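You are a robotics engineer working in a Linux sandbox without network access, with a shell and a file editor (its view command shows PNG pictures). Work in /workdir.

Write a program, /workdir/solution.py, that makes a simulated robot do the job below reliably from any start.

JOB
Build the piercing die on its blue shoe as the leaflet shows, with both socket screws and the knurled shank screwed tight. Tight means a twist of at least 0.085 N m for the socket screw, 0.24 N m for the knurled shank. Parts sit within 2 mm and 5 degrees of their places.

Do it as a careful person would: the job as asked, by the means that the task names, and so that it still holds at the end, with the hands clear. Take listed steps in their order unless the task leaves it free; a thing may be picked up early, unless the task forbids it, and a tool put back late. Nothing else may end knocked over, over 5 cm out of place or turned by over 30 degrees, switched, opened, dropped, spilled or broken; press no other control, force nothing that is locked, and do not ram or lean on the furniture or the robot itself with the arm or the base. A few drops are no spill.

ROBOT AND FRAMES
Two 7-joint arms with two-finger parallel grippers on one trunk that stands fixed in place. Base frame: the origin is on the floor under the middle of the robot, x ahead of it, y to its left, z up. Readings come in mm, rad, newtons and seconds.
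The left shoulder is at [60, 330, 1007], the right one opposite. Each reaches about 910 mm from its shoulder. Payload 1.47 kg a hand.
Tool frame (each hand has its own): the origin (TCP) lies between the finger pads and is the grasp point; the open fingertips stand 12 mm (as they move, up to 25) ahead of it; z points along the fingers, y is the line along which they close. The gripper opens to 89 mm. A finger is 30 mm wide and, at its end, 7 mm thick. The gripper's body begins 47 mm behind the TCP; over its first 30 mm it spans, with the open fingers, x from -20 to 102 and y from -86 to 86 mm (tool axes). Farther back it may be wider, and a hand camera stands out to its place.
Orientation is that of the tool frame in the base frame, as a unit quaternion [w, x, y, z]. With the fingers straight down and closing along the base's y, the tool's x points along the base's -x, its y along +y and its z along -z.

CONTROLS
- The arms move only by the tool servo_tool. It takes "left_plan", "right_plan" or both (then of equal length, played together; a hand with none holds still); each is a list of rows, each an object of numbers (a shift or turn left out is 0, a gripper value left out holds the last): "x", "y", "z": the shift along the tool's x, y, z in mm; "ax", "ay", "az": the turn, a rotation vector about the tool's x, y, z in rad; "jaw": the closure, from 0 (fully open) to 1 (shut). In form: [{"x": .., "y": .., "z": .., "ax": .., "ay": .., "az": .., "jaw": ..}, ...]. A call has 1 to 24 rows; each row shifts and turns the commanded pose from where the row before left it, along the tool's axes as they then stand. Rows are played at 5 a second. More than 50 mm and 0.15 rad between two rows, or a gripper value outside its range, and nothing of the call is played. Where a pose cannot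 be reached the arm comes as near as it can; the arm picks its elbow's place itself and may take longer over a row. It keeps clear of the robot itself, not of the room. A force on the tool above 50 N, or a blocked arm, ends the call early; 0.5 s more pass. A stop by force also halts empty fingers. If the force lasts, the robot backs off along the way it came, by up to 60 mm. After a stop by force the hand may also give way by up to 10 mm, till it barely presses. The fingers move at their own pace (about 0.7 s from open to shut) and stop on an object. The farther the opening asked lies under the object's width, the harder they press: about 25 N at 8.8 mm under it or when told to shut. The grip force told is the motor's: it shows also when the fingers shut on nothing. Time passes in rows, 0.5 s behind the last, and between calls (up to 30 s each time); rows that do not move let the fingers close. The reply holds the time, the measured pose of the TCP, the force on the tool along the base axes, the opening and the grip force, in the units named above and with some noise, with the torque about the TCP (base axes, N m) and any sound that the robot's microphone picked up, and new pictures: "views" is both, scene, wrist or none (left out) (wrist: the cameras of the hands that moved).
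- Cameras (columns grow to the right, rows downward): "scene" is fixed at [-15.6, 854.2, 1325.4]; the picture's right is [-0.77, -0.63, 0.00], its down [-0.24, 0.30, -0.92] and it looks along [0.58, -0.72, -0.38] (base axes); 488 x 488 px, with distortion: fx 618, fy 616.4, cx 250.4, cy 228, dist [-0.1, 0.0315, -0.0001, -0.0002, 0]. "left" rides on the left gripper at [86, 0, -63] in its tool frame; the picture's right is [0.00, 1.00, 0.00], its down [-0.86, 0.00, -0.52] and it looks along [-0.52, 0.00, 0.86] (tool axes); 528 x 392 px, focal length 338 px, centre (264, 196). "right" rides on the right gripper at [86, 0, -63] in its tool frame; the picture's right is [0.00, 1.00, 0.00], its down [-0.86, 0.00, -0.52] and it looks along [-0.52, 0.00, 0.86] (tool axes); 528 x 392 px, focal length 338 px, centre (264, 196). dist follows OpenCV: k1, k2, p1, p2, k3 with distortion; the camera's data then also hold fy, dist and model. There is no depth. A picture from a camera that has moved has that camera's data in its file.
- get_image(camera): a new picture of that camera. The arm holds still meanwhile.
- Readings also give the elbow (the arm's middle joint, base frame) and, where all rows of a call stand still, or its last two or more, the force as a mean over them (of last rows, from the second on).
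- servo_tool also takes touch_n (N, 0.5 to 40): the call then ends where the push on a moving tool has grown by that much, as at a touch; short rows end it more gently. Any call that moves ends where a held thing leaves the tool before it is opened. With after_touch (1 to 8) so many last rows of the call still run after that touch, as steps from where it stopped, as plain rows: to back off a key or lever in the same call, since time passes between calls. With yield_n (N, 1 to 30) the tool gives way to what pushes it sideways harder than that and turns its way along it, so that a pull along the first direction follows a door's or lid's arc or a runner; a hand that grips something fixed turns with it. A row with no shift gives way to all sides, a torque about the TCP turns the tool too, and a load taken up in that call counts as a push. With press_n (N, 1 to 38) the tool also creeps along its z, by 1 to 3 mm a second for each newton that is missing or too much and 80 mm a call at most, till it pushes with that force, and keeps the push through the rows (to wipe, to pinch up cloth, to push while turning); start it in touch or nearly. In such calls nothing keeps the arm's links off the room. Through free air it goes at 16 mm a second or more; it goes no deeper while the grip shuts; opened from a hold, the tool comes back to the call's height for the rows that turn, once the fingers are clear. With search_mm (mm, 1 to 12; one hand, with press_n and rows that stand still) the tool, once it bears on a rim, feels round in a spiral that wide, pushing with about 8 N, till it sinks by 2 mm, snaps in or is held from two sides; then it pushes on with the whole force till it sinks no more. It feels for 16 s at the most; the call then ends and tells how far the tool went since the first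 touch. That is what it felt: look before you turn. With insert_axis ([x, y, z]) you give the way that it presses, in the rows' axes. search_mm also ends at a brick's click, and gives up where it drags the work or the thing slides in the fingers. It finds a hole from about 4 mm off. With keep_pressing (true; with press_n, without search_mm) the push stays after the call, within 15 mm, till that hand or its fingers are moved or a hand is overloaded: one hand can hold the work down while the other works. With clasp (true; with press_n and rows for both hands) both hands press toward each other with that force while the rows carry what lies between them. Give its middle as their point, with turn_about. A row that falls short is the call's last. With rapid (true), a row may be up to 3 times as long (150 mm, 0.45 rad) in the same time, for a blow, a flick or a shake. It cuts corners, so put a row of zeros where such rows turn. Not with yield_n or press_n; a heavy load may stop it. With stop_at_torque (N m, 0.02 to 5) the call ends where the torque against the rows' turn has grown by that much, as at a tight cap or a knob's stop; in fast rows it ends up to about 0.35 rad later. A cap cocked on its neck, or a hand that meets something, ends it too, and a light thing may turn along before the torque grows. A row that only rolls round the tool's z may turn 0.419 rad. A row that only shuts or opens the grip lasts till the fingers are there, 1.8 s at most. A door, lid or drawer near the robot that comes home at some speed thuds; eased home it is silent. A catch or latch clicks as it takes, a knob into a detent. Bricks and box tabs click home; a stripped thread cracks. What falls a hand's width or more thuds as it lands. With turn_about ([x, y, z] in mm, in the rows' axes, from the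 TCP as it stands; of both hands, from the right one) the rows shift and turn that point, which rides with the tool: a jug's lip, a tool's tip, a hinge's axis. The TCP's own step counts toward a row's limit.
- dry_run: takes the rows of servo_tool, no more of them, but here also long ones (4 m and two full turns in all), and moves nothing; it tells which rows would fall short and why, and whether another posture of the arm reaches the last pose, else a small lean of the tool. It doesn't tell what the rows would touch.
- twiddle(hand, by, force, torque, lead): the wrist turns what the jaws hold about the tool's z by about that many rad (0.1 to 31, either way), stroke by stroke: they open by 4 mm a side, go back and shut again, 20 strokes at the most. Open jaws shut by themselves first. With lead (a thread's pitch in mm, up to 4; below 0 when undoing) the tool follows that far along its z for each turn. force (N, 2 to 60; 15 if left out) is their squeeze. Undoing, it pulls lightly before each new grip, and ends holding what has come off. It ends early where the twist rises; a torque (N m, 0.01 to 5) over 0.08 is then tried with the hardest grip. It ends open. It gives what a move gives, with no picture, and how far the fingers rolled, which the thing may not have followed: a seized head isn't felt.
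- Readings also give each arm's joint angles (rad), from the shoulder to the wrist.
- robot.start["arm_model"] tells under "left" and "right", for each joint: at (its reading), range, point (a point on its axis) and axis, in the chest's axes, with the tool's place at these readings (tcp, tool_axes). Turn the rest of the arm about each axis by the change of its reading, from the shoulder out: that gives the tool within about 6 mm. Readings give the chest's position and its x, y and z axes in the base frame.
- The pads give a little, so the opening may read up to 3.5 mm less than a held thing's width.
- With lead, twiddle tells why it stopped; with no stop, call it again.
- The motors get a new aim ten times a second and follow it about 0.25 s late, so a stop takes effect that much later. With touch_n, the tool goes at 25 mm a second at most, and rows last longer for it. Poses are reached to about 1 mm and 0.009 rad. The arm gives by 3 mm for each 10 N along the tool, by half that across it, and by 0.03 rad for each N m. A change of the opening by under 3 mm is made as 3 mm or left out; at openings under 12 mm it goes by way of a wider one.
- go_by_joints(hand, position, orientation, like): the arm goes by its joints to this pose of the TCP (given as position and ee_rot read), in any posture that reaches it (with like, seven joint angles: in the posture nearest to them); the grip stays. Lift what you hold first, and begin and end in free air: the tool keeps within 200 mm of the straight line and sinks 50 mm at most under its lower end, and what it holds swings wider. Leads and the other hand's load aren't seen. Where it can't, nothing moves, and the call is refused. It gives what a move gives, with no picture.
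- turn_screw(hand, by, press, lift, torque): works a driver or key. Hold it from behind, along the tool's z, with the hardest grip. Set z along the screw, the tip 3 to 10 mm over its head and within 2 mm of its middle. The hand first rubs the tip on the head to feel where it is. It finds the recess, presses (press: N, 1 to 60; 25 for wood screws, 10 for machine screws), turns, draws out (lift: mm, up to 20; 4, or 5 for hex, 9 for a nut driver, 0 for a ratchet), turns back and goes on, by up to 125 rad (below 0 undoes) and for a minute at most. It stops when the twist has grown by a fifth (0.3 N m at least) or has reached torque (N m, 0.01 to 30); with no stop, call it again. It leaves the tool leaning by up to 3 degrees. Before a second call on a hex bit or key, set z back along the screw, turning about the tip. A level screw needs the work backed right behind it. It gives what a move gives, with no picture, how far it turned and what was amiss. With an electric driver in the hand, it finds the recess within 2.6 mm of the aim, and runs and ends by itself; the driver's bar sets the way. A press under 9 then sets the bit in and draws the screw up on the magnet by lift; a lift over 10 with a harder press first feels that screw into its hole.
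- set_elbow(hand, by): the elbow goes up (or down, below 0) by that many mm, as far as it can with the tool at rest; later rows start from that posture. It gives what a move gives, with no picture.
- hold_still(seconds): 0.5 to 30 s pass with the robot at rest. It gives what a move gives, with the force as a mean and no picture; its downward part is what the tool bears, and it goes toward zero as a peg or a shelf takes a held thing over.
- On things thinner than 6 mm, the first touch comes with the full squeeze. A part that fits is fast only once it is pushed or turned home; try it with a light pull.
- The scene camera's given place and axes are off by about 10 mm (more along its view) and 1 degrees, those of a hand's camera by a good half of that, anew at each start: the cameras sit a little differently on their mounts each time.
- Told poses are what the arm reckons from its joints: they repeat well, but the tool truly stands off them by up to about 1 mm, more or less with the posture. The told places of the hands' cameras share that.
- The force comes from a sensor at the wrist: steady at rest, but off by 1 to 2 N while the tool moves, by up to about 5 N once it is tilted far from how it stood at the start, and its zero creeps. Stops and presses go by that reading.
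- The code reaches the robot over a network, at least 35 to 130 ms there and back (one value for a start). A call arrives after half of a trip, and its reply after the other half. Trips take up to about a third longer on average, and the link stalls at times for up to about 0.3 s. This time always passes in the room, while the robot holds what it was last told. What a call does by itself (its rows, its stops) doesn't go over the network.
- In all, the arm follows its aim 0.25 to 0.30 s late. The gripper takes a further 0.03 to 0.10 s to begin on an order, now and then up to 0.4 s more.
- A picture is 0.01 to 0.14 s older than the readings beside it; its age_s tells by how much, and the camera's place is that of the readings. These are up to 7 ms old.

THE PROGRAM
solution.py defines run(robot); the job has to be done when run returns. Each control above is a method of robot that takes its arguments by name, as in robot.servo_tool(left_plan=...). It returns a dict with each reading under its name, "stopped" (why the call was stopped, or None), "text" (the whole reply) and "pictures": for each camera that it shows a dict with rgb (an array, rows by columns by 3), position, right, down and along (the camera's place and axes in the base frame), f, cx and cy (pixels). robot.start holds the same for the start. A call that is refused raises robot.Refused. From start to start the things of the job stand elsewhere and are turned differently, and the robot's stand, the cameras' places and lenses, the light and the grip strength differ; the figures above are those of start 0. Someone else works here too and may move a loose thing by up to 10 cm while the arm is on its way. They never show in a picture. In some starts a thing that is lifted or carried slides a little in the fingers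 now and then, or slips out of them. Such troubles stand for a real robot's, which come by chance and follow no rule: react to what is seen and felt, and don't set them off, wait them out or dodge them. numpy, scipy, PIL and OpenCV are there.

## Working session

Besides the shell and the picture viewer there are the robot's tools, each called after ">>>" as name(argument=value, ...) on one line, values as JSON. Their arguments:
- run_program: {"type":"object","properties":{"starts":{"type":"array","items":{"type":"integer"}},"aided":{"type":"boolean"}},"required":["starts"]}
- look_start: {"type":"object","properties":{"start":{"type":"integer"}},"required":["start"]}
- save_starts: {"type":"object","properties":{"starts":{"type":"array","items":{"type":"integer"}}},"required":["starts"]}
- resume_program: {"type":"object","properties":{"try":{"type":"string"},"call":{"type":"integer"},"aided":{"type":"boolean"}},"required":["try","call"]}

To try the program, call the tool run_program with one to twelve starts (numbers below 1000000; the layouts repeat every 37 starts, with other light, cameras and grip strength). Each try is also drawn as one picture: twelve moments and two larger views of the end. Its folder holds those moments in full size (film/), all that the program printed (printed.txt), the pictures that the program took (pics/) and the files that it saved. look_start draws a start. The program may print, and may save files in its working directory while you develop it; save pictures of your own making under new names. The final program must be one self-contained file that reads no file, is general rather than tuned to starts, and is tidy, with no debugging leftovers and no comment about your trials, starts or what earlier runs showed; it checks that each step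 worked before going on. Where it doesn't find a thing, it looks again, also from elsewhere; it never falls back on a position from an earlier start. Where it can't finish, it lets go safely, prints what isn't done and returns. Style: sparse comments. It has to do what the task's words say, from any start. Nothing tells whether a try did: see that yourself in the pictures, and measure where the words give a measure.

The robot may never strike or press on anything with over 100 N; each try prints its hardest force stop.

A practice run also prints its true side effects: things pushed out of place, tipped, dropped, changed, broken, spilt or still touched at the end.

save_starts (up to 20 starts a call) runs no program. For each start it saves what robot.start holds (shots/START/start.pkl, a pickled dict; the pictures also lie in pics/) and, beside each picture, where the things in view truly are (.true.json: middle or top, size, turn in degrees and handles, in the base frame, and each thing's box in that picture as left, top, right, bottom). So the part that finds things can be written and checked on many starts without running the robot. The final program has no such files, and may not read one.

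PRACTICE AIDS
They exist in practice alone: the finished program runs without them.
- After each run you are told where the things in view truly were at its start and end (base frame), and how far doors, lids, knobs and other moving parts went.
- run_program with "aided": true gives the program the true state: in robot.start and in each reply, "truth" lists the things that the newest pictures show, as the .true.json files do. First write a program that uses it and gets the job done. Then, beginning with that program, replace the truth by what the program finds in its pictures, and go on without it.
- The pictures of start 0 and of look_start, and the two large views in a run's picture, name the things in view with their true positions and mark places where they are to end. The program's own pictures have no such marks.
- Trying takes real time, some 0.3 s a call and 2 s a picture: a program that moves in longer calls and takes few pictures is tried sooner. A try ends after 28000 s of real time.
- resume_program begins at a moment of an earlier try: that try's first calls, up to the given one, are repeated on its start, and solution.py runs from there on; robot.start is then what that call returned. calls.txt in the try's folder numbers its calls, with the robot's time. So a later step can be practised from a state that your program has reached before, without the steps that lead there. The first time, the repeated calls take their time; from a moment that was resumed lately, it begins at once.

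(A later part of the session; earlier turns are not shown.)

```bash
cd /workdir/dev; cat src/50_job.py
```

```text
# ---------------------------------------------------------------- taking and putting

class Grip:
    """How a kind of part is held: its width between the fingers; when it stands, how deep they go below its top
    and the tilts to choose from; when it lies, how far from its top they meet it."""

    def __init__(self, width, depth, tilts, lying=None):
        self.width, self.depth, self.tilts, self.lying = width, depth, tilts, lying


GRIPS = {
    "dowel": Grip(8, 21, (25, 32, 40), 6),
    "die block": Grip(48, 12.5, (10, 18, 25, 32)),
    "bush": Grip(16, 8, (8, 14, 20, 28), 2),
    "stripper": Grip(48, 10, (10, 18, 25, 32)),
    "screw": Grip(10, 10, (12, 20, 28, 35), 4),
    "pillar": Grip(18, 40, (25, 32, 40), 42),
    "spring": Grip(26.5, 26, (40, 32, 25), 18),
    "punch plate": Grip(46, 8.7, (26, 32)),
    "punch": Grip(14, 9, (12, 20, 28, 35), 3),
    "backing plate": Grip(46, 6.8, (20, 26, 14)),
    "shank": Grip(25, 26, (25, 32), 12),
    "rest": Grip(12, 7.5, (35, 45, 55, 25)),
}
# Parts held by a small head swivel under a firm push, so they are dabbed in: this far below their entry.
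DAB_DEPTHS = {"screw": 5, "punch": 10}


def grasp_from_top(shape, width, tilt, depth, cross=None):
    """The tool's pose in a part's frame: the axis leaves the fingertips `cross` off their middle,
    and they end `depth` below the top."""
    R, tip = pointing(0, tilt), fingertip(width)
    p = -R @ [-min(9.0, tilt / 2) if cross is None else cross, 0, tip]
    p[2] = shape.height - depth - (R @ [-12.5, 0, tip - 2.5])[2] + 2.5
    return p, R


def grasp_from_side(shape, width, tilt, beyond, below_top):
    """The tool's pose in a part's frame: the fingertips reach `beyond` the axis and meet it `below_top`."""
    R, tip = pointing(0, tilt), fingertip(width)
    p = np.array([beyond - 2.5 - 12.5 * abs(R[0, 0]) - (tip - 2.5) * R[0, 2], 0, 0])
    heights = np.arange(-60, 60, 0.25)
    axis = (heights[:, None] * UP - p) @ R
    p[2] = shape.height - below_top - heights[(abs(axis[:, 0]) < 15) & (axis[:, 2] < tip) & (axis[:, 2] > -15)].mean()
    return p, R


def grasps(part, askew=False):
    """Yields a cost, the tool's pose in the part's frame, and the part turned in each way that looks the same.

    Fingers that meet a lying part askew turn it as they shut; it is then given as it will lie.
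    """
    grip = GRIPS[part.kind]
    if not part.lying:
        turned = [part.moved(R=part.R @ spin(k)) for k in range(0, 360, 180 if part.shape.slabs else 15)]
        aside = [0, part.shape.slabs[-1][4] if part.shape.slabs else 0, 0]
        for (k, tilt), (cost, share) in product(enumerate(grip.tilts), ((0, 1), (9, 0.65))):
            p, R = grasp_from_top(part.shape, grip.width, tilt, share * grip.depth)
            yield 0.7 * k + cost, (p + aside, R), turned
        return
    ends = [part, part.flipped()] if part.kind in REVERSIBLE else [part]
    ends = [end.moved(R=aligned(end.axis, -UP)) for end in ends]
    half, tilts = grip.width / 2, (36, 30, 55, 62, 45, 75, 90) + (105, 125, 144) * (len(ends) == 1)
    spots = [(0, half + 4, grip.lying), (1, half - 0.9, grip.lying), (9, half - 0.9, 1.5 * grip.lying + 3)]
    if part.kind in DAB_DEPTHS:
        spots += [(cost, part.shape.body[0], k * part.shape.height) for cost, k in ((3, 0.62), (6, 0.85))]
    if askew:
        spots = [(0, part.shape.body[0] - 0.4, 0.55 * part.shape.height)]
    for tilt, (cost, beyond, below_top), roll in product(tilts, spots, (0, 180)):
        p, R = grasp_from_side(part.shape, grip.width, tilt, min(beyond, 12), below_top)
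        for angle in (-45, -30, -15, 15, 30, 45) if askew else (0,):
            turn = spin(angle)
            yield (cost + abs(angle) / 8, (p, R @ spin(roll)),
                   [end.moved(end.middle + turn @ (end.p - end.middle), turn @ end.R) for end in ends])


def least_opening(part, turned):
    return GRIPS[part.kind].width + 6 + 22 * np.linalg.norm(np.cross(part.axis, turned.axis))


def tip_pose(point, R):
    """The pose at which the lower corner of the shut fingertips rests on a point."""
    return point + UP * 2.5 - R @ [-12.5, 0, fingertip(0) - 2.5], R


def spiral(k, heading):
    """The k-th of a series of level shifts that fill a growing disc evenly; the first goes against the heading."""
    return spin(heading + 42.5 + 137.5 * k) @ [0.8 * math.sqrt(k), 0, 0]


def footholds(part):
    """Yields ways to set the fingertips on top of a part: a cost, the tool's pose and the opening."""
    shape, spots, tilts = part.shape, [(0, part.top)], (8, 18, 28, 38, 50)
    if shape.slabs:
        length, width, _, top, _ = shape.slabs[0]
        spots = [(6 * math.hypot(u, v), part.at(u * length, v * width, top))
                 for u, v in product((0, -0.2, 0.2, -0.4, 0.4), (0, -0.25, 0.25))]
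    elif part.lying:
        radius, z0, z1 = shape.body
        spots, crest = [], radius * unit(UP - part.axis[2] * part.axis)
        for u in (0, -0.3, 0.3):
            centre = part.at(0, 0, z0 + (0.5 + u) * (z1 - z0))
            spots.append((6 * abs(u) + 1, centre + crest))
            # Fingers that straddle the part keep it from rolling.
            for aside, tilt, roll in product((0, 180), tilts, (0, -0.2, 0.2, -0.38, 0.38)):
                p, R = tip_pose(0.75 * crest, pointing(bearing(part.axis) + aside, tilt))
                turn = rot(roll * part.axis)
                yield 6 * abs(u) + 4 * abs(roll), (centre + turn @ p, turn @ R), 1.3 * radius
    for (cost, spot), heading, tilt in product(spots, range(-120, 121, 15), tilts):
        askew = abs(wrap(heading - bearing(part.axis), 180)) * part.lying
        yield cost + (askew / 30) ** 2, tip_pose(spot, pointing(heading, tilt)), 0


def brink(part, x):
    """The cost of leaving a part at that x, if it could roll off the front of the bench."""
    return np.maximum(FRONT + 170 - x, 0) * (not part.shape.slabs)


class Place:
    """Where a part is to go. It may be turned by any of `turns`, first meets something `entry` above its place,
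    and may be let go up to `drop` above it, so that the fingers keep off the surface at height `floor`.
    `cost` tells how awkward it is to take it from there."""

    def __init__(self, part, turns, floor, entry, drop, cost=0.0):
        self.part, self.turns, self.floor, self.entry, self.drop, self.cost = part, turns, floor, entry, drop, cost


class Hands(Bench):
    def merit(self, arm, p, R, width, points):
        """Rates a pose by its room and its spare reach, also at the height of travel."""
        reach = min(arm.spare_reach(p, R), arm.spare_reach([p[0], p[1], max(p[2] + 30, self.z + 175)], R) + 4)
        wrist = arm.wrist(p, R)[1]
        if (reach < 3 or abs(arm.roll(p, R)) > 150 or p[2] - hand_hang(R, width) < self.z + 0.3
                or min(p[1] * arm.sign, wrist[1] * arm.sign) < -270 or wrist[2] < self.z + 62
                or any(distance(p, q) < 6 and np.linalg.norm(rotvec(R.T @ S)) < 0.09 for q, S in self.vain)):
            return min(reach, 0) - 20
        room = arm.clearance(p, R, width, points)
        if room < 0.8:
            return max(room, -10) - 3
        return min(reach / 2, room - 0.5, 10) - abs(arm.roll(p, R)) / 120 + 1

    def seat(self, part):
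        built = [self.shoe, *self.built]
        floor = float(Relief([other for other in built if other.shape.slabs], self.z).height(part.p))
        entry = float(Relief(built, self.z).height(np.vstack([part.cloud(), part.p])).max() - part.p[2])
        return Place(part, range(0, 360, 180 if part.shape.slabs else 15), floor, entry, max(entry - 5, 1))

    def free_places(self, part):
        """Places on the bare bench at which a part can be taken anew."""
        relief = Relief(self.things(part), self.z)
        points = np.array([[x, y, self.z] for x in range(560, 780, 20) for y in range(-540, 460, 20)], float)
        for arm in self.arms:
            cost = (np.linalg.norm(points - part.p, axis=1) + np.linalg.norm(points - arm.shoulder, axis=1)) / 15
            cost += brink(part, points[:, 0]) / 5
            p = points[np.argmax(np.minimum(relief.room(points), 70 + part.shape.radius) - cost)]
            clouds = {k: Part(part.kind, p, spin(k)).cloud() for k in range(0, 360, 15)}
            turns = [k for k, cloud in clouds.items() if relief.room(cloud).min() > 8 and cloud[:, 0].min() > 500]
            if turns and (part.kind not in ("screw", "shank") or not part.lying):
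                yield Place(Part(part.kind, p), turns, self.z, 0, 12)
            for aside in () if part.shape.slabs else range(-180, 180, 36):
                axis = spin(arm.radial(p) + aside) @ [-1, 0, 0]
                lying = Part(part.kind, p - axis * part.shape.height / 2, aligned(axis, -UP))
                yield Place(lying.settled(self.z), (0,), self.z, 0, 10, 8 + max(abs(aside) - 36, 0) / 9)

    def taking(self, arm, part, grasp, turned, points):
        width = least_opening(part, turned[0])
        ways = [0, 40 * part.axis] if part.lean > 5 and not part.lying else [0]
        merits = [min(self.merit(arm, one.at(*grasp[0]) + way, one.R @ grasp[1], width, points) for way in ways)
                  for one in turned]
        return max(merits), turned[int(np.argmax(merits))]

    def ease(self, part, points, arms=None):
        """The merit of the best grasp of a part."""
        return max(self.taking(arm, part, grasp, turned, points)[0] - cost / 3
                   for arm in arms or self.arms for cost, grasp, turned in grasps(part))

    def putting(self, arm, held, place, points):
        """The merit and the tool's pose for putting a held part in its place, and how early it has to be let go."""
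        width, options = GRIPS[held.kind].width + 7, []
        for k in place.turns:
            R = spin(k) @ place.part.R @ held.R.T
            p = place.part.p - R @ held.p
            early = max(0.0, place.floor + 1.1 + hand_hang(R, width - 7) - p[2])
            merit = -30
            if early <= place.drop + 2.5 * bool(arm.held):
                merit = self.merit(arm, p + UP * early, R, width, points)
            if arm.held and np.linalg.norm(rotvec(arm.R.T @ R)) < 0.13:
                merit += 1.5
            options.append((merit - early / 8, p, R, early))
        return max(options, key=lambda option: option[0])

    def plan(self, part, places, askew=False):
        """The best way to take a part and put it in one of the places: arm, grasp, turned part and place."""
        points = self.cloud(part)
        best = (-np.inf, None)
        for cost, grasp, turned in grasps(part, askew):
            held = Part(part.kind, -grasp[1].T @ grasp[0], grasp[1].T)
            for arm in self.arms if best[0] < 14 - cost else ():
                take, one = self.taking(arm, part, grasp, turned, points)
                for place in places if take > 0 else ():
                    put = self.putting(arm, held, place, points)[0]
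                    merit = min(take, put) + 0.1 * (take + put) - cost - place.cost + 0.3 * (not arm.parked)
                    if put > -1 and merit > best[0] and arm.natural(one.at(*grasp[0]), one.R @ grasp[1]) is not None:
                        best = (merit, (arm, grasp, one, place), cost, round(take, 1), round(put, 1))
        log("plan", part.kind, *([best[1][0].side, round(math.degrees(math.acos(-best[1][1][1][2, 2]))), round(heading_of(best[1][2].R @ best[1][1][1])), *best[2:]] if best[1] else ["none"]))
        return best[1]

    def take(self, arm, part, grasp, turned, sure=False):
        """Looks at a part from close by and picks it up. Returns whether that worked."""
        grip, points = GRIPS[part.kind], self.cloud(part)
        clear, way_up = (grip.width + 4, UP) if part.lying else (grip.depth, part.axis)
        planned = p, R = turned.at(*grasp[0]), turned.R @ grasp[1]
        above, least = p + way_up * (clear + (40 if part.shape.slabs else 22)), least_opening(part, turned)
        wide = max(least + 16, 34)
        self.travel(arm, above, R, wide if arm.clearance(above, R, wide, points) > 2 else least, look=True)
        view, seen = arm.view(), part
        sigma = FLAT if part.shape.slabs else [0.3, 0.3, 0, 0, 0, 0.01] if part.lying else UPRIGHT
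        for reaches in ((9, 6, 4), (3, 2, 1.5, 1.5))[part.lying:]:
            seen = fit(seen, [view], sigma, reaches, self.things(part))
        log("seen", part.kind, seen.p - part.p, round(wrap(seen.yaw - part.yaw), 2), "score", round(seen.score, 2), view, seen)
        if seen.score < (0.15 if part.lying else 0.35):
            if not sure:
                return False
            seen = part
        seen = part.moved(seen.at(*(turned.p - part.p) @ part.R), seen.R @ part.R.T @ turned.R)
        p, R = seen.at(*grasp[0]), seen.R @ grasp[1]
        slack = 6 * (arm.clearance(p, R, least + 6, points) > 3)
        if arm.approach(p + way_up * (clear + 3), R, np.zeros(3), least + slack, tolerance=0.75 + slack / 8):
            arm.follow(([*(arm.p - way_up * (clear + 3))[:2], p[2]], arm.R), step=8, touch_n=7)
        if arm.p[2] < p[2] + 2:
            arm.go(0, {}, free=False)
            log("shut", arm.width, arm.read("grasp_force"), arm.read("ft_force"), arm.pose()[0] - p)
            if (2 * part.shape.body[0] if part.lying else grip.width) - 2.5 < arm.width < grip.width + 2.5:
                arm.hold(seen)
                arm.held.p[1], arm.held.R = -(grasp[1].T @ grasp[0])[1], grasp[1].T
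                self.forget(part)
                arm.go((arm.p + way_up * 24, arm.R), step=8, settle=0)
                return True
            if arm.width < 2:
                self.phantoms.append(part)
            arm.let_go(max(arm.width + 6, least + slack))
        log("vain", arm.pose()[0] - p)
        self.vain.append(planned)
        return False

    def escapes(self, part):
        """Shifts that take a part past its neighbours to where it is easier to grasp, the best first."""
        relief, points, cloud = Relief(self.things(part), self.z), self.cloud(part), part.cloud()
        options, lengthwise = [], bearing(part.axis) if part.lying else part.yaw
        for turn in range(0, 360, 30):
            shifts = np.arange(0, 170, 10)[:, None] * spin(lengthwise + turn)[:, 0]
            clouds = cloud + shifts[:, None]
            room = relief.room(clouds)
            bumps = ((relief.height(clouds) > cloud[:, 2] + 3) & (room < -2)).sum(1)
            for n in (2, 4, 6, 9, 12, 16):
                x = clouds[n, :, 0]
                if (bumps[:n + 1].max() > bumps[0] + 2 or x.min() < min(500, cloud[:, 0].min())
                        or x.max() > max(BACK, cloud[:, 0].max())):
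                    break
                there = part.moved(part.p + shifts[n])
                ease = self.ease(there.settled(self.z) if room[n].min() > 0 else there, points)
                far = min(distance(there.middle[:2], arm.shoulder[:2]) for arm in self.arms)
                cost = max(far - 680, 0) / 2 + n + 12 * (part.lying and turn % 180 > 0)
                cost += brink(part, there.middle[0] + min(shifts[n, 0], 0) / 2) / 2
< truncated lines 267-283 >
...d not start[-1]) == may_roll][:60]:
                if all(self.merit(arm, p + k * shift - sink * (k == 1), R, opening, points) > 0
                       for k in (0.2, 0.4, 0.6, 0.8, 1)):
                    return shift, arm, p, R, opening
        return None

    def slide(self, part, shifts=None):
        """Drags a part under the fingertips out of a spot where it cannot be grasped. Returns where to look for it."""
        tried = [way for start, way in self.slides if distance(start, part.middle) < 6]
        way = self.slider(part, sorted(shifts or self.escapes(part),
                                       key=lambda shift: sum(unit(shift) @ way > 0.8 for way in tried)))
        if way is None:
            log("slide", part.kind, "no room")
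            return part.middle
        shift, arm, p, R, opening = way
        log("slide", part.kind, arm.side, shift, opening, round(heading_of(R)), round(math.degrees(math.acos(-R[2, 2]))))
        self.travel(arm, p + UP * 25, R, opening)
        zero = arm.read("ft_force")[2]
        if not arm.follow((p - UP * 8, R), step=4, touch_n=4, free=False) and arm.p[2] < p[2] + 8:
            if self.slides_level(part):
                floor = Relief([other for other in self.things() if not other.shape.tubes], self.z).height(part.middle)
                low = floor + 1.5 + hand_hang(R, opening)
                start = np.array([*arm.p[:2], max(arm.p[2] - 2.5, low)])
                log("level", start - p, low - p[2])
                arm.follow((start, R), {}, (start + shift, R), step=5, touch_n=20, free=False)
            else:
                arm.press(10 + zero, {}, {}, (arm.p + shift, arm.R), {}, step=8)
        log("slid", arm.pose()[0] - p, arm.read("ft_force"), zero, arm.width)
        self.vain.append((p, R))
        self.slides.append((part.middle, unit(shift)))
        if opening:
            arm.let_go(2 * opening + 2)
        arm.rise(30, step=10)
        return part.middle + level(arm.p - p)

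    def check_hold(self, arm, view, doubt):
        """Corrects the held part's pose for sliding in the fingers; in doubt, also for a long slide or a swivel."""
        p, R = arm.pose()
        axes = aligned(UP, np.cross(UP, R[:, 1]))
        load, pivot = arm.load(), p + R @ [-5, 0, 17]
        tips, shown, poses = load.kind != "bush", len(visible_edges(load, view)) + 1, []
        guesses = ([(0, angle) for angle in (-0.12, 0.12, -0.25, 0.25, -0.4, 0.4)] if load.kind in DAB_DEPTHS
                   else [(drop, 0) for drop in np.arange(5, GRIPS[load.kind].depth - 3, 5)])
        for drop, angle in [(0, 0)] + guesses * doubt:
            turn = rot(angle * axes[:, 1])
            seen = load.moved(pivot + turn @ (load.p - pivot) - drop * UP, turn @ load.R)
            for slide, reaches in ((5, (9, 6, 4, 3)), (1, (2, 1.5, 1.5))):
                seen = fit(seen, [view], [0.3 * tips, 0, slide, 0, 0.04 * tips, 0], reaches, axes=axes, pivot=pivot)
            poses.append((seen.score * min(1, len(visible_edges(seen, view)) / shown) - 0.2 * bool(poses), seen))
        seen = max(poses, key=lambda pose: pose[0])[1]
        log("inhand", axes.T @ (seen.p - load.p), np.degrees(rotvec(axes.T @ seen.R @ load.R.T @ axes))[1], round(seen.score, 2), view, seen)
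        if seen.score > 0.4:
            arm.hold(seen)

    def check_die(self, arm, view):
        """Moves the die to where this hand's camera sees it. Returns whether it is seen."""
        hidden = self.loose + ([arm.load()] if arm.held else [])
        for reaches in ((5, 3, 2, 1.5, 1.5), (16, 12, 8, 5, 3, 2, 1.5)):
            shoe = fit(self.shoe, [view], [2, 2, 0.3, 0, 0, 0.01], reaches, hidden, riders=self.built)
            log("die", shoe.p - self.shoe.p, round(shoe.yaw - self.shoe.yaw, 2), "score", round(shoe.score, 2), view, shoe)
            if shoe.score > (0.4 if distance(shoe.p, self.shoe.p) < 1.2 else 0.55):
                self.shift(self.shoe, shoe)
                return True
        return False

    def set_down(self, arm, place):
        """Puts the held part on the bare bench."""
        _, p, R, early = self.putting(arm, arm.held, place, self.cloud())
        self.travel(arm, p + UP * (early + 20), R)
        arm.follow((p + UP * (early or -3), R), step=5, touch_n=5, free=False)
        arm.let_go(arm.width + 12)
        arm.rise(40, step=15)

    def unload(self, arm):
        if arm.held:
            points, places = self.cloud(), list(self.free_places(arm.load()))
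            if not places:
                raise Trouble(f"there is no room to put the {arm.held.kind} down")
            merits = [self.putting(arm, arm.held, place, points)[0] - place.cost / 3 for place in places]
            self.set_down(arm, places[int(np.argmax(merits))])

    def hover(self, arm, place, doubt):
        """Carries the held part over its seat, and looks at both. Returns whether the die was seen."""
        _, p, R, _ = self.putting(arm, arm.held, place, self.cloud())
        hides_die = arm.held.shape.radius > 90
        aside = -55 * np.sign(R[0, 1]) * level(R[:, 1]) * hides_die
        self.travel(arm, p + aside + UP * (place.entry + 22), R, look=True)
        view = arm.view()
        self.check_hold(arm, view, doubt)
        return self.check_die(arm, view)

    def feel_in(self, arm, p, R):
        """Dabs the held part round the point p till its tip sinks in. Returns whether it did."""
        for k in range(18):
            if k:
                arm.rise(3, ([*(p + spiral(k, heading_of(R)))[:2], arm.p[2] + 3], R), step=3)
            done = arm.follow(([*arm.p[:2], p[2]], arm.R), step=0.8, touch_n=3.5, free=False, settle=0)
            log("dab", k, done, arm.load().p - self.aim.p, arm.read("ft_force"))
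            if done:
                return True
        return False

    def insert(self, arm, place, proud):
        """Lowers the held part into its seat, where it may stay `proud`, and lets go.

        Returns how far it was left to drop.
        """
        seat = place.part
        for search, doubt in ((4, False), (5, True), (7, True)):
            if not self.hover(arm, place, doubt):
                self.track(self.shoe, self.look_round(self.shoe.top))
                self.hover(arm, place, doubt)
            merit, p, R, early = self.putting(arm, arm.held, place, self.cloud())
            if merit < -5:
                raise Trouble(f"the {seat.kind} is held badly")
            if distance(p[:2], arm.p[:2]) > 20:
                arm.go((p + UP * (place.entry + 18), R), step=20)
            if not arm.approach(p + UP * (place.entry + 3), R, arm.held.p):
                # An early touch shows how far the part has slid down in the fingers.
                load = arm.load()
                log("early touch", load.p - seat.p, place.entry)
                arm.hold(load.moved([*load.p[:2], min(load.p[2], seat.p[2] + place.entry)]))
                arm.rise(15, step=10)
                continue
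            log("above", arm.load().p - seat.p, "entry", round(place.entry, 1), "early", round(early, 1), "merit", round(merit, 1))
            if seat.kind in DAB_DEPTHS and not self.feel_in(arm, p + UP * (place.entry - DAB_DEPTHS[seat.kind]), R):
                arm.rise(15, step=10)
                continue
            arm.follow(([*arm.p[:2], p[2] + (early if early > 1 else -3)], arm.R), step=6, touch_n=9, free=False)
            log("down", arm.load().p - seat.p, arm.read("ft_force"))
            due = max(early, proud)
            if arm.load().p[2] - seat.p[2] > min(due + 2.5, place.entry - 1):
                arm.press(14, {}, {}, search_mm=search)
                log("search", arm.load().p - seat.p, arm.read("ft_force"))
            left = arm.load().p[2] - seat.p[2]
            if left < due + min(4.5, 0.42 * (place.entry - due)) and distance(arm.load().p[:2], seat.p[:2]) < 9:
                arm.let_go(arm.width + 7)
                return left
            arm.rise(place.entry + 8 - left, step=10)
        raise Trouble(f"the {seat.kind} does not go in")

    def reach_over(self, part):
        """Brings the shut fingertips of a hand that has room there over a part. Returns that arm."""
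        points = self.cloud()
        options = [(arm, *tip_pose(part.top, pointing(heading, tilt)))
                   for arm, tilt, heading in product(self.arms, (12, 22, 32), range(-60, 61, 20))]
        arm, p, R = max(options, key=lambda option: self.merit(*option, 0, points))
        self.travel(arm, p + UP * 25, R, 0)
        return arm

    def press_home(self, arm, seat, above, wiggle):
        """Pushes a part down with the shut fingertips. Returns how far its top then stands proud."""
        p, R = tip_pose(seat.top, pointing(heading_of(arm.R), max(12.0, math.degrees(math.acos(-arm.R[2, 2])))))
        arm.go((np.array([*arm.p[:2], p[2] + above + 5]), arm.R), 0, (p + UP * (above + 5), R), {}, step=15)
        arm.follow((arm.p - UP * (above + 10), arm.R), step=4, touch_n=7, free=False)
        log("pressed", arm.pose()[0] - p, arm.read("ft_force"))
        if wiggle and arm.pose()[0][2] > p[2] + 1.2:
            arm.press(20, {}, {}, search_mm=wiggle)
            log("wiggled", arm.pose()[0] - p, arm.read("ft_force"))
        return arm.pose()[0][2] - p[2]

    def straighten(self, arm, stuck, proud):
        """Pinches a part that is stuck askew from two sides, each time lifting it a little and letting it drop."""
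        width = GRIPS[stuck.kind].width
        grasp = grasp_from_top(stuck.shape, width, 10, min(proud - 1, 6), -7)
        half = min(self.stroke_range(arm, stuck, grasp, self.cloud()), 45)
        arm.rise(12, width + 7, step=15, settle=0)
        for aside in (half, -half):
            p, R = self.stroke(arm, stuck, grasp, aside, aside)[0]
            self.move(arm, p + UP * 14, R)
            arm.follow((p, R), step=4, touch_n=7)
            arm.follow(0, {}, (arm.p + UP * 1.5, arm.R), {}, free=False)
            log("pinched", arm.width, arm.pose()[0] - p, arm.read("ft_force"))
            gone = arm.stopped_by("left the tool") or arm.width < width / 2
            arm.let_go(width + 7)
            arm.rise(10, free=False, settle=0)
            if gone:
                return

    def drive_home(self, arm, seat, above):
        for k, wiggle in enumerate((0, 0, 0, 4, 0, 0, 0, 5, 0, 0, 5)):
            proud = self.press_home(arm, seat, above, wiggle or 2 * (seat.kind != "punch"))
            if proud < 2:
                return
            if proud > 3 and not seat.shape.slabs:
                self.straighten(arm, seat.moved(seat.p + UP * proud + 0.7 * spiral(k, heading_of(arm.R))), proud)
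            above = proud + 2
        raise Trouble(f"the {seat.kind} does not go home")

    def check_seated(self, arm, seat, proud):
        """Backs away and looks whether a part stands in its seat."""
        arm.rise(max(seat.top[2] + proud + 18 + hand_hang(arm.R, arm.width) - arm.p[2], 5), step=15, settle=0)
        arm.go(max(GRIPS[seat.kind].width + 22, 44), look=True)
        view = arm.view()
        log("sits", truth(seat.kind), view, seat)
        if not is_seated(seat, [view], self.mat, self.things()):
            raise Trouble(f"the {seat.kind} is not in its seat")

    @staticmethod
    def stroke(arm, part, grasp, first, last, step=7.5, lift=0.0):
        """Poses on an arc round a part, between two angles from the radial (degrees)."""
        angles = arm.radial(part.p) + np.linspace(first, last, int(abs(last - first) / step) + 2)
        return [(part.p + spin(angle) @ grasp[0] + UP * lift, spin(angle) @ grasp[1]) for angle in angles]

    def stroke_range(self, arm, part, grasp, points):
        """How far to either side of the radial a hand can swing round a part, in degrees."""
        half = 0
        while half < 90 and all(arm.spare_reach(p + UP * 40, R) > 3
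                                and arm.clearance(p, R, GRIPS[part.kind].width + 7, points) > 1
                                for p, R in self.stroke(arm, part, grasp, -half - 7.5, half + 7.5, 360)):
            half += 7.5
        return half

    def tighten(self, part, thread):
        """Screws a part down with the fingers until the torque stops two strokes in a row early;
        a last, firm stroke follows."""
        width, points = GRIPS[part.kind].width, self.cloud(part)
        options = [(self.stroke_range(arm, part, grasp, points), arm, grasp) for arm in self.arms for grasp in
                   (grasp_from_top(part.shape, width, tilt, thread.depth, -0.6 * tilt) for tilt in thread.tilts)]
        half, arm, grasp = max(options, key=lambda option: option[0])
        log("strokes", arm.side, half, round(math.degrees(math.acos(-grasp[1][2, 2]))))
        if half < 15:
            raise Trouble(f"there is no room to turn the {part.kind}")

        def arc(*angles, **options):
            return self.stroke(arm, part, grasp, *angles, **options)

        self.travel(arm, *arc(0, 0, lift=thread.depth + 26)[0], width + 24, look=True)
        self.check_die(arm, arm.view())
        arm.go(width + 8, *arc(0, half, lift=thread.depth + 16), settle=0)
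        if not arm.follow(arc(half, half)[0], step=8, touch_n=7):
            raise Trouble(f"the fingers met something beside the {part.kind}")
        stops, slow = 0, part.turns > 0
        for _ in range(int(9 * 180 / half) + 4):
            # Weak fingers slide round a tight head before they reach the full torque.
            torque = thread.torque if part.turns < thread.turns + 1.2 else thread.least
            arm.follow(0, *arc(half, -half, 7.6 if slow else 15)[1:], free=False, settle=0, stop_at_torque=torque,
                       **({} if slow else {"rapid": True}))
            at = wrap(heading_of(arm.R) - arm.radial(part.p))
            log("stroke", arm.width, arm.read("ft_force"), round(half - at), round(part.turns, 1), torque, arm.stopped_by("torque grew"), truth(part.kind))
            if not arm.stopped_by("left the tool") and abs(arm.width - width) > 2.5:
                arm.let_go(width + 8)
                raise Trouble(f"the {part.kind} is not between the fingers")
            stopped = arm.stopped_by("torque grew")
            # The fingers may slide over a flat of the head before they catch on a corner.
            stops = stops + 1 if stopped and slow and half - at < 62 else 0
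            slow = slow or stopped
            part.turns += (half - at) / 360 * (not stops)
            if stops == 2:
                arm.follow(*arc(at, max(at - 65, -half), 5)[1:], free=False, settle=0, stop_at_torque=thread.most)
                log("firm", arm.stopped_by("torque grew"), round(at - wrap(heading_of(arm.R) - arm.radial(part.p))), truth(part.kind))
                arm.let_go(width + 7)
                arm.rise(thread.depth + 15, step=15, settle=0)
                return
            arm.go(width + 7, {}, *arc(at, half, 20)[1:], rapid=True)
        raise Trouble(f"the {part.kind} does not get tight")
```

```bash
cd /workdir/dev; cat src/30_arm.py; cat src/70_job.py
```

```text
# ---------------------------------------------------------------- arms

OPEN = 88.8


def floats(values):
    return [float(v) for v in values]


def heading_of(R):
    return bearing(np.cross(UP, R[:, 1]))


def hand_hang(R, width):
    """How far the hand hangs below the TCP; the fingertips' corners are rounded."""
    centres, halves = hand_boxes(width)
    lows = centres @ R[2] - halves @ abs(R[2])
    lows[:2] += 2.5 * (abs(R[2, 0]) + abs(R[2, 2]) - math.hypot(R[2, 0], R[2, 2]))
    return -lows.min()


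class Chain:
    """An arm's joints. Foretells how the servo, which moves them as little as it can, will follow a path."""

    def __init__(self, start, side):
        model, chest = start["arm_model"][side], np.array(start["chest position"])
        self.zero, self.limits = np.array(model["at"]), np.array(model["range"])
        self.points, self.axes = chest + model["point"], unit(np.array(model["axis"]))
        self.tcp, self.R = chest + model["tcp"], rot(rotvec(np.transpose(model["tool_axes"])))

    def step(self, joints, p, R, wish=np.zeros(7)):
        """Joints that lie nearer to the pose and follow the wish where they are free to, and the miss so far."""
        turn, shift, points, axes = np.eye(3), np.zeros(3), [], []
        for point, axis, own in zip(self.points, self.axes, rot(self.axes * (joints - self.zero)[:, None])):
            points.append(turn @ point + shift)
            axes.append(turn @ axis)
            turn = turn @ own
            shift = points[-1] - turn @ point
        tcp = turn @ self.tcp + shift
        jacobian = np.hstack([np.cross(axes, tcp - points) / 300, axes]).T
        miss = np.append((p - tcp) / 300, rotvec(R @ self.R.T @ turn.T))
        change = wish + jacobian.T @ np.linalg.solve(jacobian @ jacobian.T + 1e-4 * np.eye(6), miss - jacobian @ wish)
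        return joints + change / max(1.0, 3 * abs(change).max()), np.linalg.norm(miss)

    def allows(self, joints, miss):
        return miss < 0.008 and (joints > self.limits[:, 0] + 0.1).all() and (joints < self.limits[:, 1] - 0.1).all()

    def track(self, joints, poses):
        """The joints at the end of a path, or None if it cannot be followed."""
        for (p0, R0), (p1, R1) in zip(poses, poses[1:]):
            turn = rotvec(R0.T @ R1)
            for t in np.linspace(0, 1, int(np.linalg.norm(p1 - p0) / 20 + np.linalg.norm(turn) / 0.1) + 2)[1:]:
                for _ in range(4):
                    joints, miss = self.step(joints, p0 + (p1 - p0) * t, R0 @ rot(turn * t))
                    if miss < 0.004:
                        break
                if not self.allows(joints, miss):
                    return None
        return joints


class Arm:
    """Moves one arm by absolute poses. `p` and `R` follow the commanded pose, `held` is in the tool frame,
    and `dropped` is a part that has left the fingers and has not been seen since."""

    def __init__(self, robot, side):
        self.robot, self.side = robot, side
        self.sign = 1 if side == "left" else -1
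        self.chain = Chain(robot.start, side)
        self.shoulder = self.chain.points[0]
        self.mount = np.zeros(6)
        self.reply = robot.start
        self.p, self.R = self.pose()
        self.readings = 1
        self.held = None
        self.held_width = 0.0
        self.dropped = None
        self.parked = False

    def read(self, name):
        return np.array(self.reply[f"{self.side}_{name}"], float)

    def pose(self):
        w, x, y, z = self.read("ee_rot")
        return self.read("position"), Rotation.from_quat([x, y, z, w]).as_matrix()

    @property
    def width(self):
        return float(self.read("width"))

    def load(self, pose=None):
        """The held part in the base frame."""
        p, R = pose or self.pose()
        return self.held.moved(p + R @ self.held.p, R @ self.held.R)

    def hold(self, part):
        p, R = self.pose()
        self.held = part.moved(R.T @ (part.p - p), R.T @ part.R)
        self.held_width = self.width

    def stopped_by(self, words):
        return words in str(self.reply["stopped"])

    def check_grip(self):
        if self.held and (self.stopped_by("left the tool") or self.width < 0.6 * self.held_width):
            self.dropped, self.held = self.load(), None
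            raise Trouble(f"the {self.dropped.kind} slipped out of the fingers")

    def radial(self, p):
        return bearing(np.subtract(p, self.shoulder))

    def roll(self, p, R):
        """How far the camera is turned away from the far side, in degrees."""
        return wrap(heading_of(R) - self.radial(p))

    def natural(self, p, R):
        """The joints at a pose with the elbow up and the wrist least twisted, or None if there are none."""
        joints = np.radians([-self.sign * self.radial(p), 25, 0, 105, 0, 45, self.sign * self.roll(p, R)])
        for k in range(36):
            joints, miss = self.chain.step(joints, p, R, joints * [0, 0, -0.3, 0, -0.3, 0, 0] * (k < 30))
        return joints if self.chain.allows(joints, miss) else None

    def can_follow(self, items, posture=None):
        """Whether the arm will get along a path, and end near the posture if one is given."""
        poses = [(self.p, self.R)] + [item for item in items if isinstance(item, tuple)]
        joints = self.chain.track(self.read("joint angles"), poses)
        return joints is not None and (posture is None or abs(joints - posture)[[2, 4]].max() < 0.9)

    def within_reach(self, p, R, spare):
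        """The point, drawn toward the shoulder as far as it takes."""
        p = np.array(p, float)
        for _ in range(80):
            if self.spare_reach(p, R) < spare:
                p[:2] += 5 * unit(self.shoulder - p)[:2]
        return p

    def wrist(self, p, R):
        """The tool's axis level with the wrist, and the wrist's place when the arm is stretched."""
        centre = p - 246.8 * R[:, 2]
        toward = self.shoulder - centre
        return centre, centre + 76 * unit(toward - (toward @ R[:, 2]) * R[:, 2])

    def spare_reach(self, p, R):
        return 648.8 - np.linalg.norm(self.shoulder - self.wrist(p, R)[1])

    def clearance(self, p, R, width, points):
        """Distance from the hand and the forearm to the nearest of the points that rise above the fingertips;
        below zero where they overlap."""
        centres, halves = hand_boxes(width)
        points = points[points[:, 2] > p[2] - hand_hang(R, width) - 0.3]
        local = (points - p) @ R
        local = local[(abs(local[:, 0] - 25) < 115) & (abs(local[:, 1]) < 115) & (local[:, 2] < 50)]
        gap = 25.0
        if len(local):
            out = abs(local[:, None] - centres) - halves
            gap = (np.sqrt((np.maximum(out, 0) ** 2).sum(2)) + np.minimum(out.max(2), 0)).min()
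        centre, wrist = self.wrist(p, R)
        tall = points[points[:, 2] > wrist[2] - 80]
        for a, b in ((centre, wrist), (wrist, self.shoulder)) if len(tall) else ():
            t = np.clip((tall - a) @ (b - a) / ((b - a) @ (b - a)), 0, 1)
            gap = min(gap, np.linalg.norm(tall - a - t[:, None] * (b - a), axis=1).min() - 52)
        return min(gap, 25.0)

    def hull(self, p, R, width):
        """Points on the hand, its wrist and its load, which may have slid down."""
        centres, halves = hand_boxes(width)
        local = (centres[:, None] + np.vstack([CORNERS, CORNERS * [1, 0, 1]]) * halves[:, None]).reshape(-1, 3)
        points = [local @ R.T + p, circle(*(self.wrist(p, R)[1] - 50 * UP), 40, 30)[:, :3]]
        return np.vstack(points + ([self.load((p, R)).cloud() - 10 * UP] if self.held else []))

    def sweep(self, p, R):
        """Poses from the present one to the goal, turning the way that does not wind up the wrist."""
        first, last = (self.radial(q) for q in (self.p, p))
        start, end = first + self.roll(self.p, self.R), last + self.roll(p, R)
        lean = spin(-start) @ self.R
        turn = rotvec(lean.T @ spin(-end) @ R)
        n = math.ceil(max(np.linalg.norm(p - self.p) / (32 if self.held else 45),
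                          (math.radians(abs(end - start)) + np.linalg.norm(turn)) / 0.135, 1))
        return [(self.p + (p - self.p) * t, spin(start + (end - start) * t) @ lean @ rot(turn * t))
                for t in np.linspace(0, 1, n + 1)]

    def rows_to(self, p, R, step, turn_step):
        turn = rotvec(self.R.T @ R)
        n = max(1, math.ceil(max(np.linalg.norm(p - self.p) / step, np.linalg.norm(turn) / turn_step)))
        rows = [dict(zip(("x", "y", "z", "ax", "ay", "az"),
                         floats([*((self.R @ rot(turn * i / n)).T @ (p - self.p) / n), *(turn / n)])))
                for i in range(n)]
        self.p, self.R = np.array(p, float), R
        return rows

    def follow(self, *items, step=46.0, settle=1, look=False, free=True, **options):
        """Plays poses (p, R), openings (a number) and plain rows. Returns whether it got to the end."""
        rows = []
        for item in items:
            if isinstance(item, tuple):
                rows += self.rows_to(np.array(item[0], float), item[1], step, 0.4 if "rapid" in options else 0.14)
            else:
                rows.append(item if isinstance(item, dict) else {"jaw": float(np.clip(1 - item / OPEN, 0, 1))})
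        rows += [{}] * settle
        self.parked = False
        for first in range(0, len(rows), 24):
            views = {"views": "wrist"} if look and first + 24 >= len(rows) else {}
            self.reply = self.robot.servo_tool(**{self.side + "_plan": rows[first:first + 24]}, **views, **options)
            short = self.reply["stopped"] or "out of reach" in self.reply["text"]
            if short or "press_n" in options:
                self.resync()
            self.check_grip()
            if short:
                return False
        if free and settle:
            self.readings = min(self.readings + 1, 6)
            p, R = self.pose()
            self.p = self.p + (p - self.p) / self.readings
            self.R = self.R @ rot(rotvec(self.R.T @ R) / self.readings)
        return True

    def resync(self):
        self.p, self.R = self.pose()
        self.readings = 0

    def go(self, *items, **options):
        if not self.follow(*items, **options):
            raise Trouble(f"the {self.side} arm was stopped on its way")

    def rise(self, by, *items, **options):
        self.go((self.p + UP * by, self.R), *items, **options)

    def press(self, force, *items, **options):
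        """Plays the items while the tool pushes straight down."""
        return self.follow(*items, press_n=float(np.clip(force, 1, 38)), insert_axis=floats(-self.R[2]), settle=0,
                           **options)

    def approach(self, p, R, point, *first, tolerance=0.45):
        """Goes to a pose and corrects until a point that rides with the tool (given in its frame) is there.

        Returns whether nothing was in the way.
        """
        if not self.follow(*first, (p, R), step=20, touch_n=12):
            return False
        for _ in range(3):
            now_p, now_R = self.pose()
            error = (p + R @ point - now_p - now_R @ point) * [1, 1, 0]
            if np.linalg.norm(error) < tolerance:
                break
            self.go((self.p + 0.8 * error, self.R), free=False)
        return True

    def let_go(self, opening):
        if self.held:
            self.dropped, self.held = self.load(), None
        if not self.follow(opening, {}, free=False):
            self.go(opening, {}, free=False)

    def view(self):
        picture = (self.reply.get("pictures") or {}).get(self.side)
        if picture is None:
            picture = self.robot.get_image(camera=self.side)["pictures"][self.side]
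        return View(picture, self.read("position"), self.width, self.mount)

    def swing(self, p, R, posture):
        """Goes to a pose by the joints. Returns whether that could be done."""
        x, y, z, w = Rotation.from_matrix(R).as_quat()
        try:
            self.reply = self.robot.go_by_joints(hand=self.side, position=floats(p), orientation=floats([w, x, y, z]),
                                                 like=floats(posture))
        except self.robot.Refused as refusal:
            log("refused", refusal)
            return False
        self.parked = False
        self.resync()
        self.check_grip()
        return True


# ---------------------------------------------------------------- the job

# The leaflet's steps: kind, and each seat as a place on the shoe and a height over its underside.
STEPS = [
    ("dowel", [(-46, -12, 6), (46, 12, 6)]),
    ("die block", [(0, 0, 22)]),
    ("bush", [(-19, 0, 22), (19, 0, 22)]),
    ("stripper", [(0, 0, 37)]),
    ("screw", [(-46, 12, 17), (46, -12, 17)]),
    ("pillar", [(-85, 0, 6), (85, 0, 6)]),
    ("spring", [(-85, 0, 22), (85, 0, 22)]),
    ("punch plate", [(0, 0, 72)]),
    ("punch", [(-19, 0, 44), (19, 0, 44)]),
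    ("backing plate", [(0, 0, 82)]),
    ("shank", [(0, 0, 75)]),
]
# How proud a threaded part stands at first and how many turns it takes; the fingers' depth and tilts;
# the torque to aim for, the least that will do and the most to apply, in N m.
Thread = namedtuple("Thread", "proud turns depth tilts torque least most")
THREADS = {"screw": Thread(4.5, 4.1, 4.9, (10, 14), 0.125, 0.095, 0.19),
           "shank": Thread(7.5, 4.1, 22, (3, 7, 12), 0.32, 0.26, 0.37)}


class Job(Towing):
    def fetch(self, place):
        """Gets a part for the place into a hand; one that lies awkwardly is first moved elsewhere.

        Returns that arm, or None if the part has fallen into its place.
        """
        kind, misses = place.part.kind, 0
        for _ in range(10):
            part = self.locate(kind)
            if distance(part.p, place.part.p) < 3 and part.lean < 3:
                self.forget(part)
                return None
            if kind in LONG_PLATES:
                part = self.bring_within_reach(kind)
            plan = misses < 3 and (self.plan(part, [place]) or self.plan(part, list(self.free_places(part)))
                                   or part.lying and self.plan(part, list(self.free_places(part)), askew=True))
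            if not plan:
                self.find_anew(part, self.slide(part))
                misses = 0
                continue
            arm, grasp, turned, goal = plan
            if not self.take(arm, part, grasp, turned, sure=misses > 0):
                misses = misses + 1 if distance(self.find_anew(part).middle, part.middle) < 4 else 0
            elif goal is place:
                return arm
            else:
                self.set_down(arm, goal)
        raise Trouble(f"the {kind} could not be taken")

    def install(self, seat):
        self.aim, self.vain, self.phantoms = seat, [], []
        proud = THREADS[seat.kind].proud if seat.kind in THREADS else 0.0
        place = self.seat(seat)
        for arm in self.arms:
            self.unload(arm)
        arm = self.fetch(place)
        may_stick = not proud and seat.kind != "spring"
        if arm:
            left = self.insert(arm, place, proud)
            if left > 2.5 and may_stick:
                self.drive_home(arm, seat, left)
            self.check_seated(arm, seat, proud)
        elif may_stick:
            arm = self.reach_over(seat)
            arm.dropped = seat.moved()
            self.drive_home(arm, seat, 10)
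        self.left.dropped = self.right.dropped = None
        self.built.append(seat)

    def fasten(self, part):
        """Tightens a part. If that fails, it may have missed its hole, so it is looked for and put in anew."""
        try:
            self.persist(self.tighten, part, THREADS[part.kind], attempts=2)
        except Trouble:
            self.built.remove(part)
            self.aim, self.phantoms, part.turns = part, [], 0.0
            self.search(part.kind, part.top)
            self.persist(self.install, part)
            self.persist(self.tighten, part, THREADS[part.kind], attempts=2)

    def build(self):
        if not dev_load(self):
            self.persist(self.survey, attempts=2)
            if dev(self): return
            # The backing plate's way out is barred once the die stands tall.
            self.persist(self.bring_within_reach, "backing plate", attempts=2)
            self.tidy_rests()
        for kind, seats in STEPS:
            if sum(p.kind == kind for p in self.built) == len(seats): continue
            for local in seats[sum(p.kind == kind for p in self.built):]:
                dev_save(self)
                self.persist(self.install, Part(kind, self.shoe.at(*local), self.shoe.R))
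            # Drawing one screw down eases the other, so each is gone over again.
            for part in self.built[-len(seats):] * len(seats) if kind in THREADS else ():
                self.fasten(part)
            if kind in LONG_PLATES:
                self.tidy_rests()
            self.steps_done += 1

    def draw_back(self, arm):
        self.move(arm, [450, 190 * arm.sign, 1000], pointing(-25 * arm.sign, 35))

    def withdraw(self):
        for action, arm in product((self.unload, self.park, self.draw_back), self.arms):
            try:
                action(arm)
            except (Trouble, self.robot.Refused) as trouble:
                print(f"The {arm.side} hand is not clear: {trouble}.")


def run(robot):
    job = Job(robot)
    try:
        job.build()
    except (Trouble, robot.Refused) as trouble:
        print(f"Stopped: {trouble}. Not done:", ", ".join(kind for kind, _ in STEPS[job.steps_done:]) + ".")
    job.withdraw()
    if job.astray:
        print("Not done: a plate's rest may be out of its place.")
```

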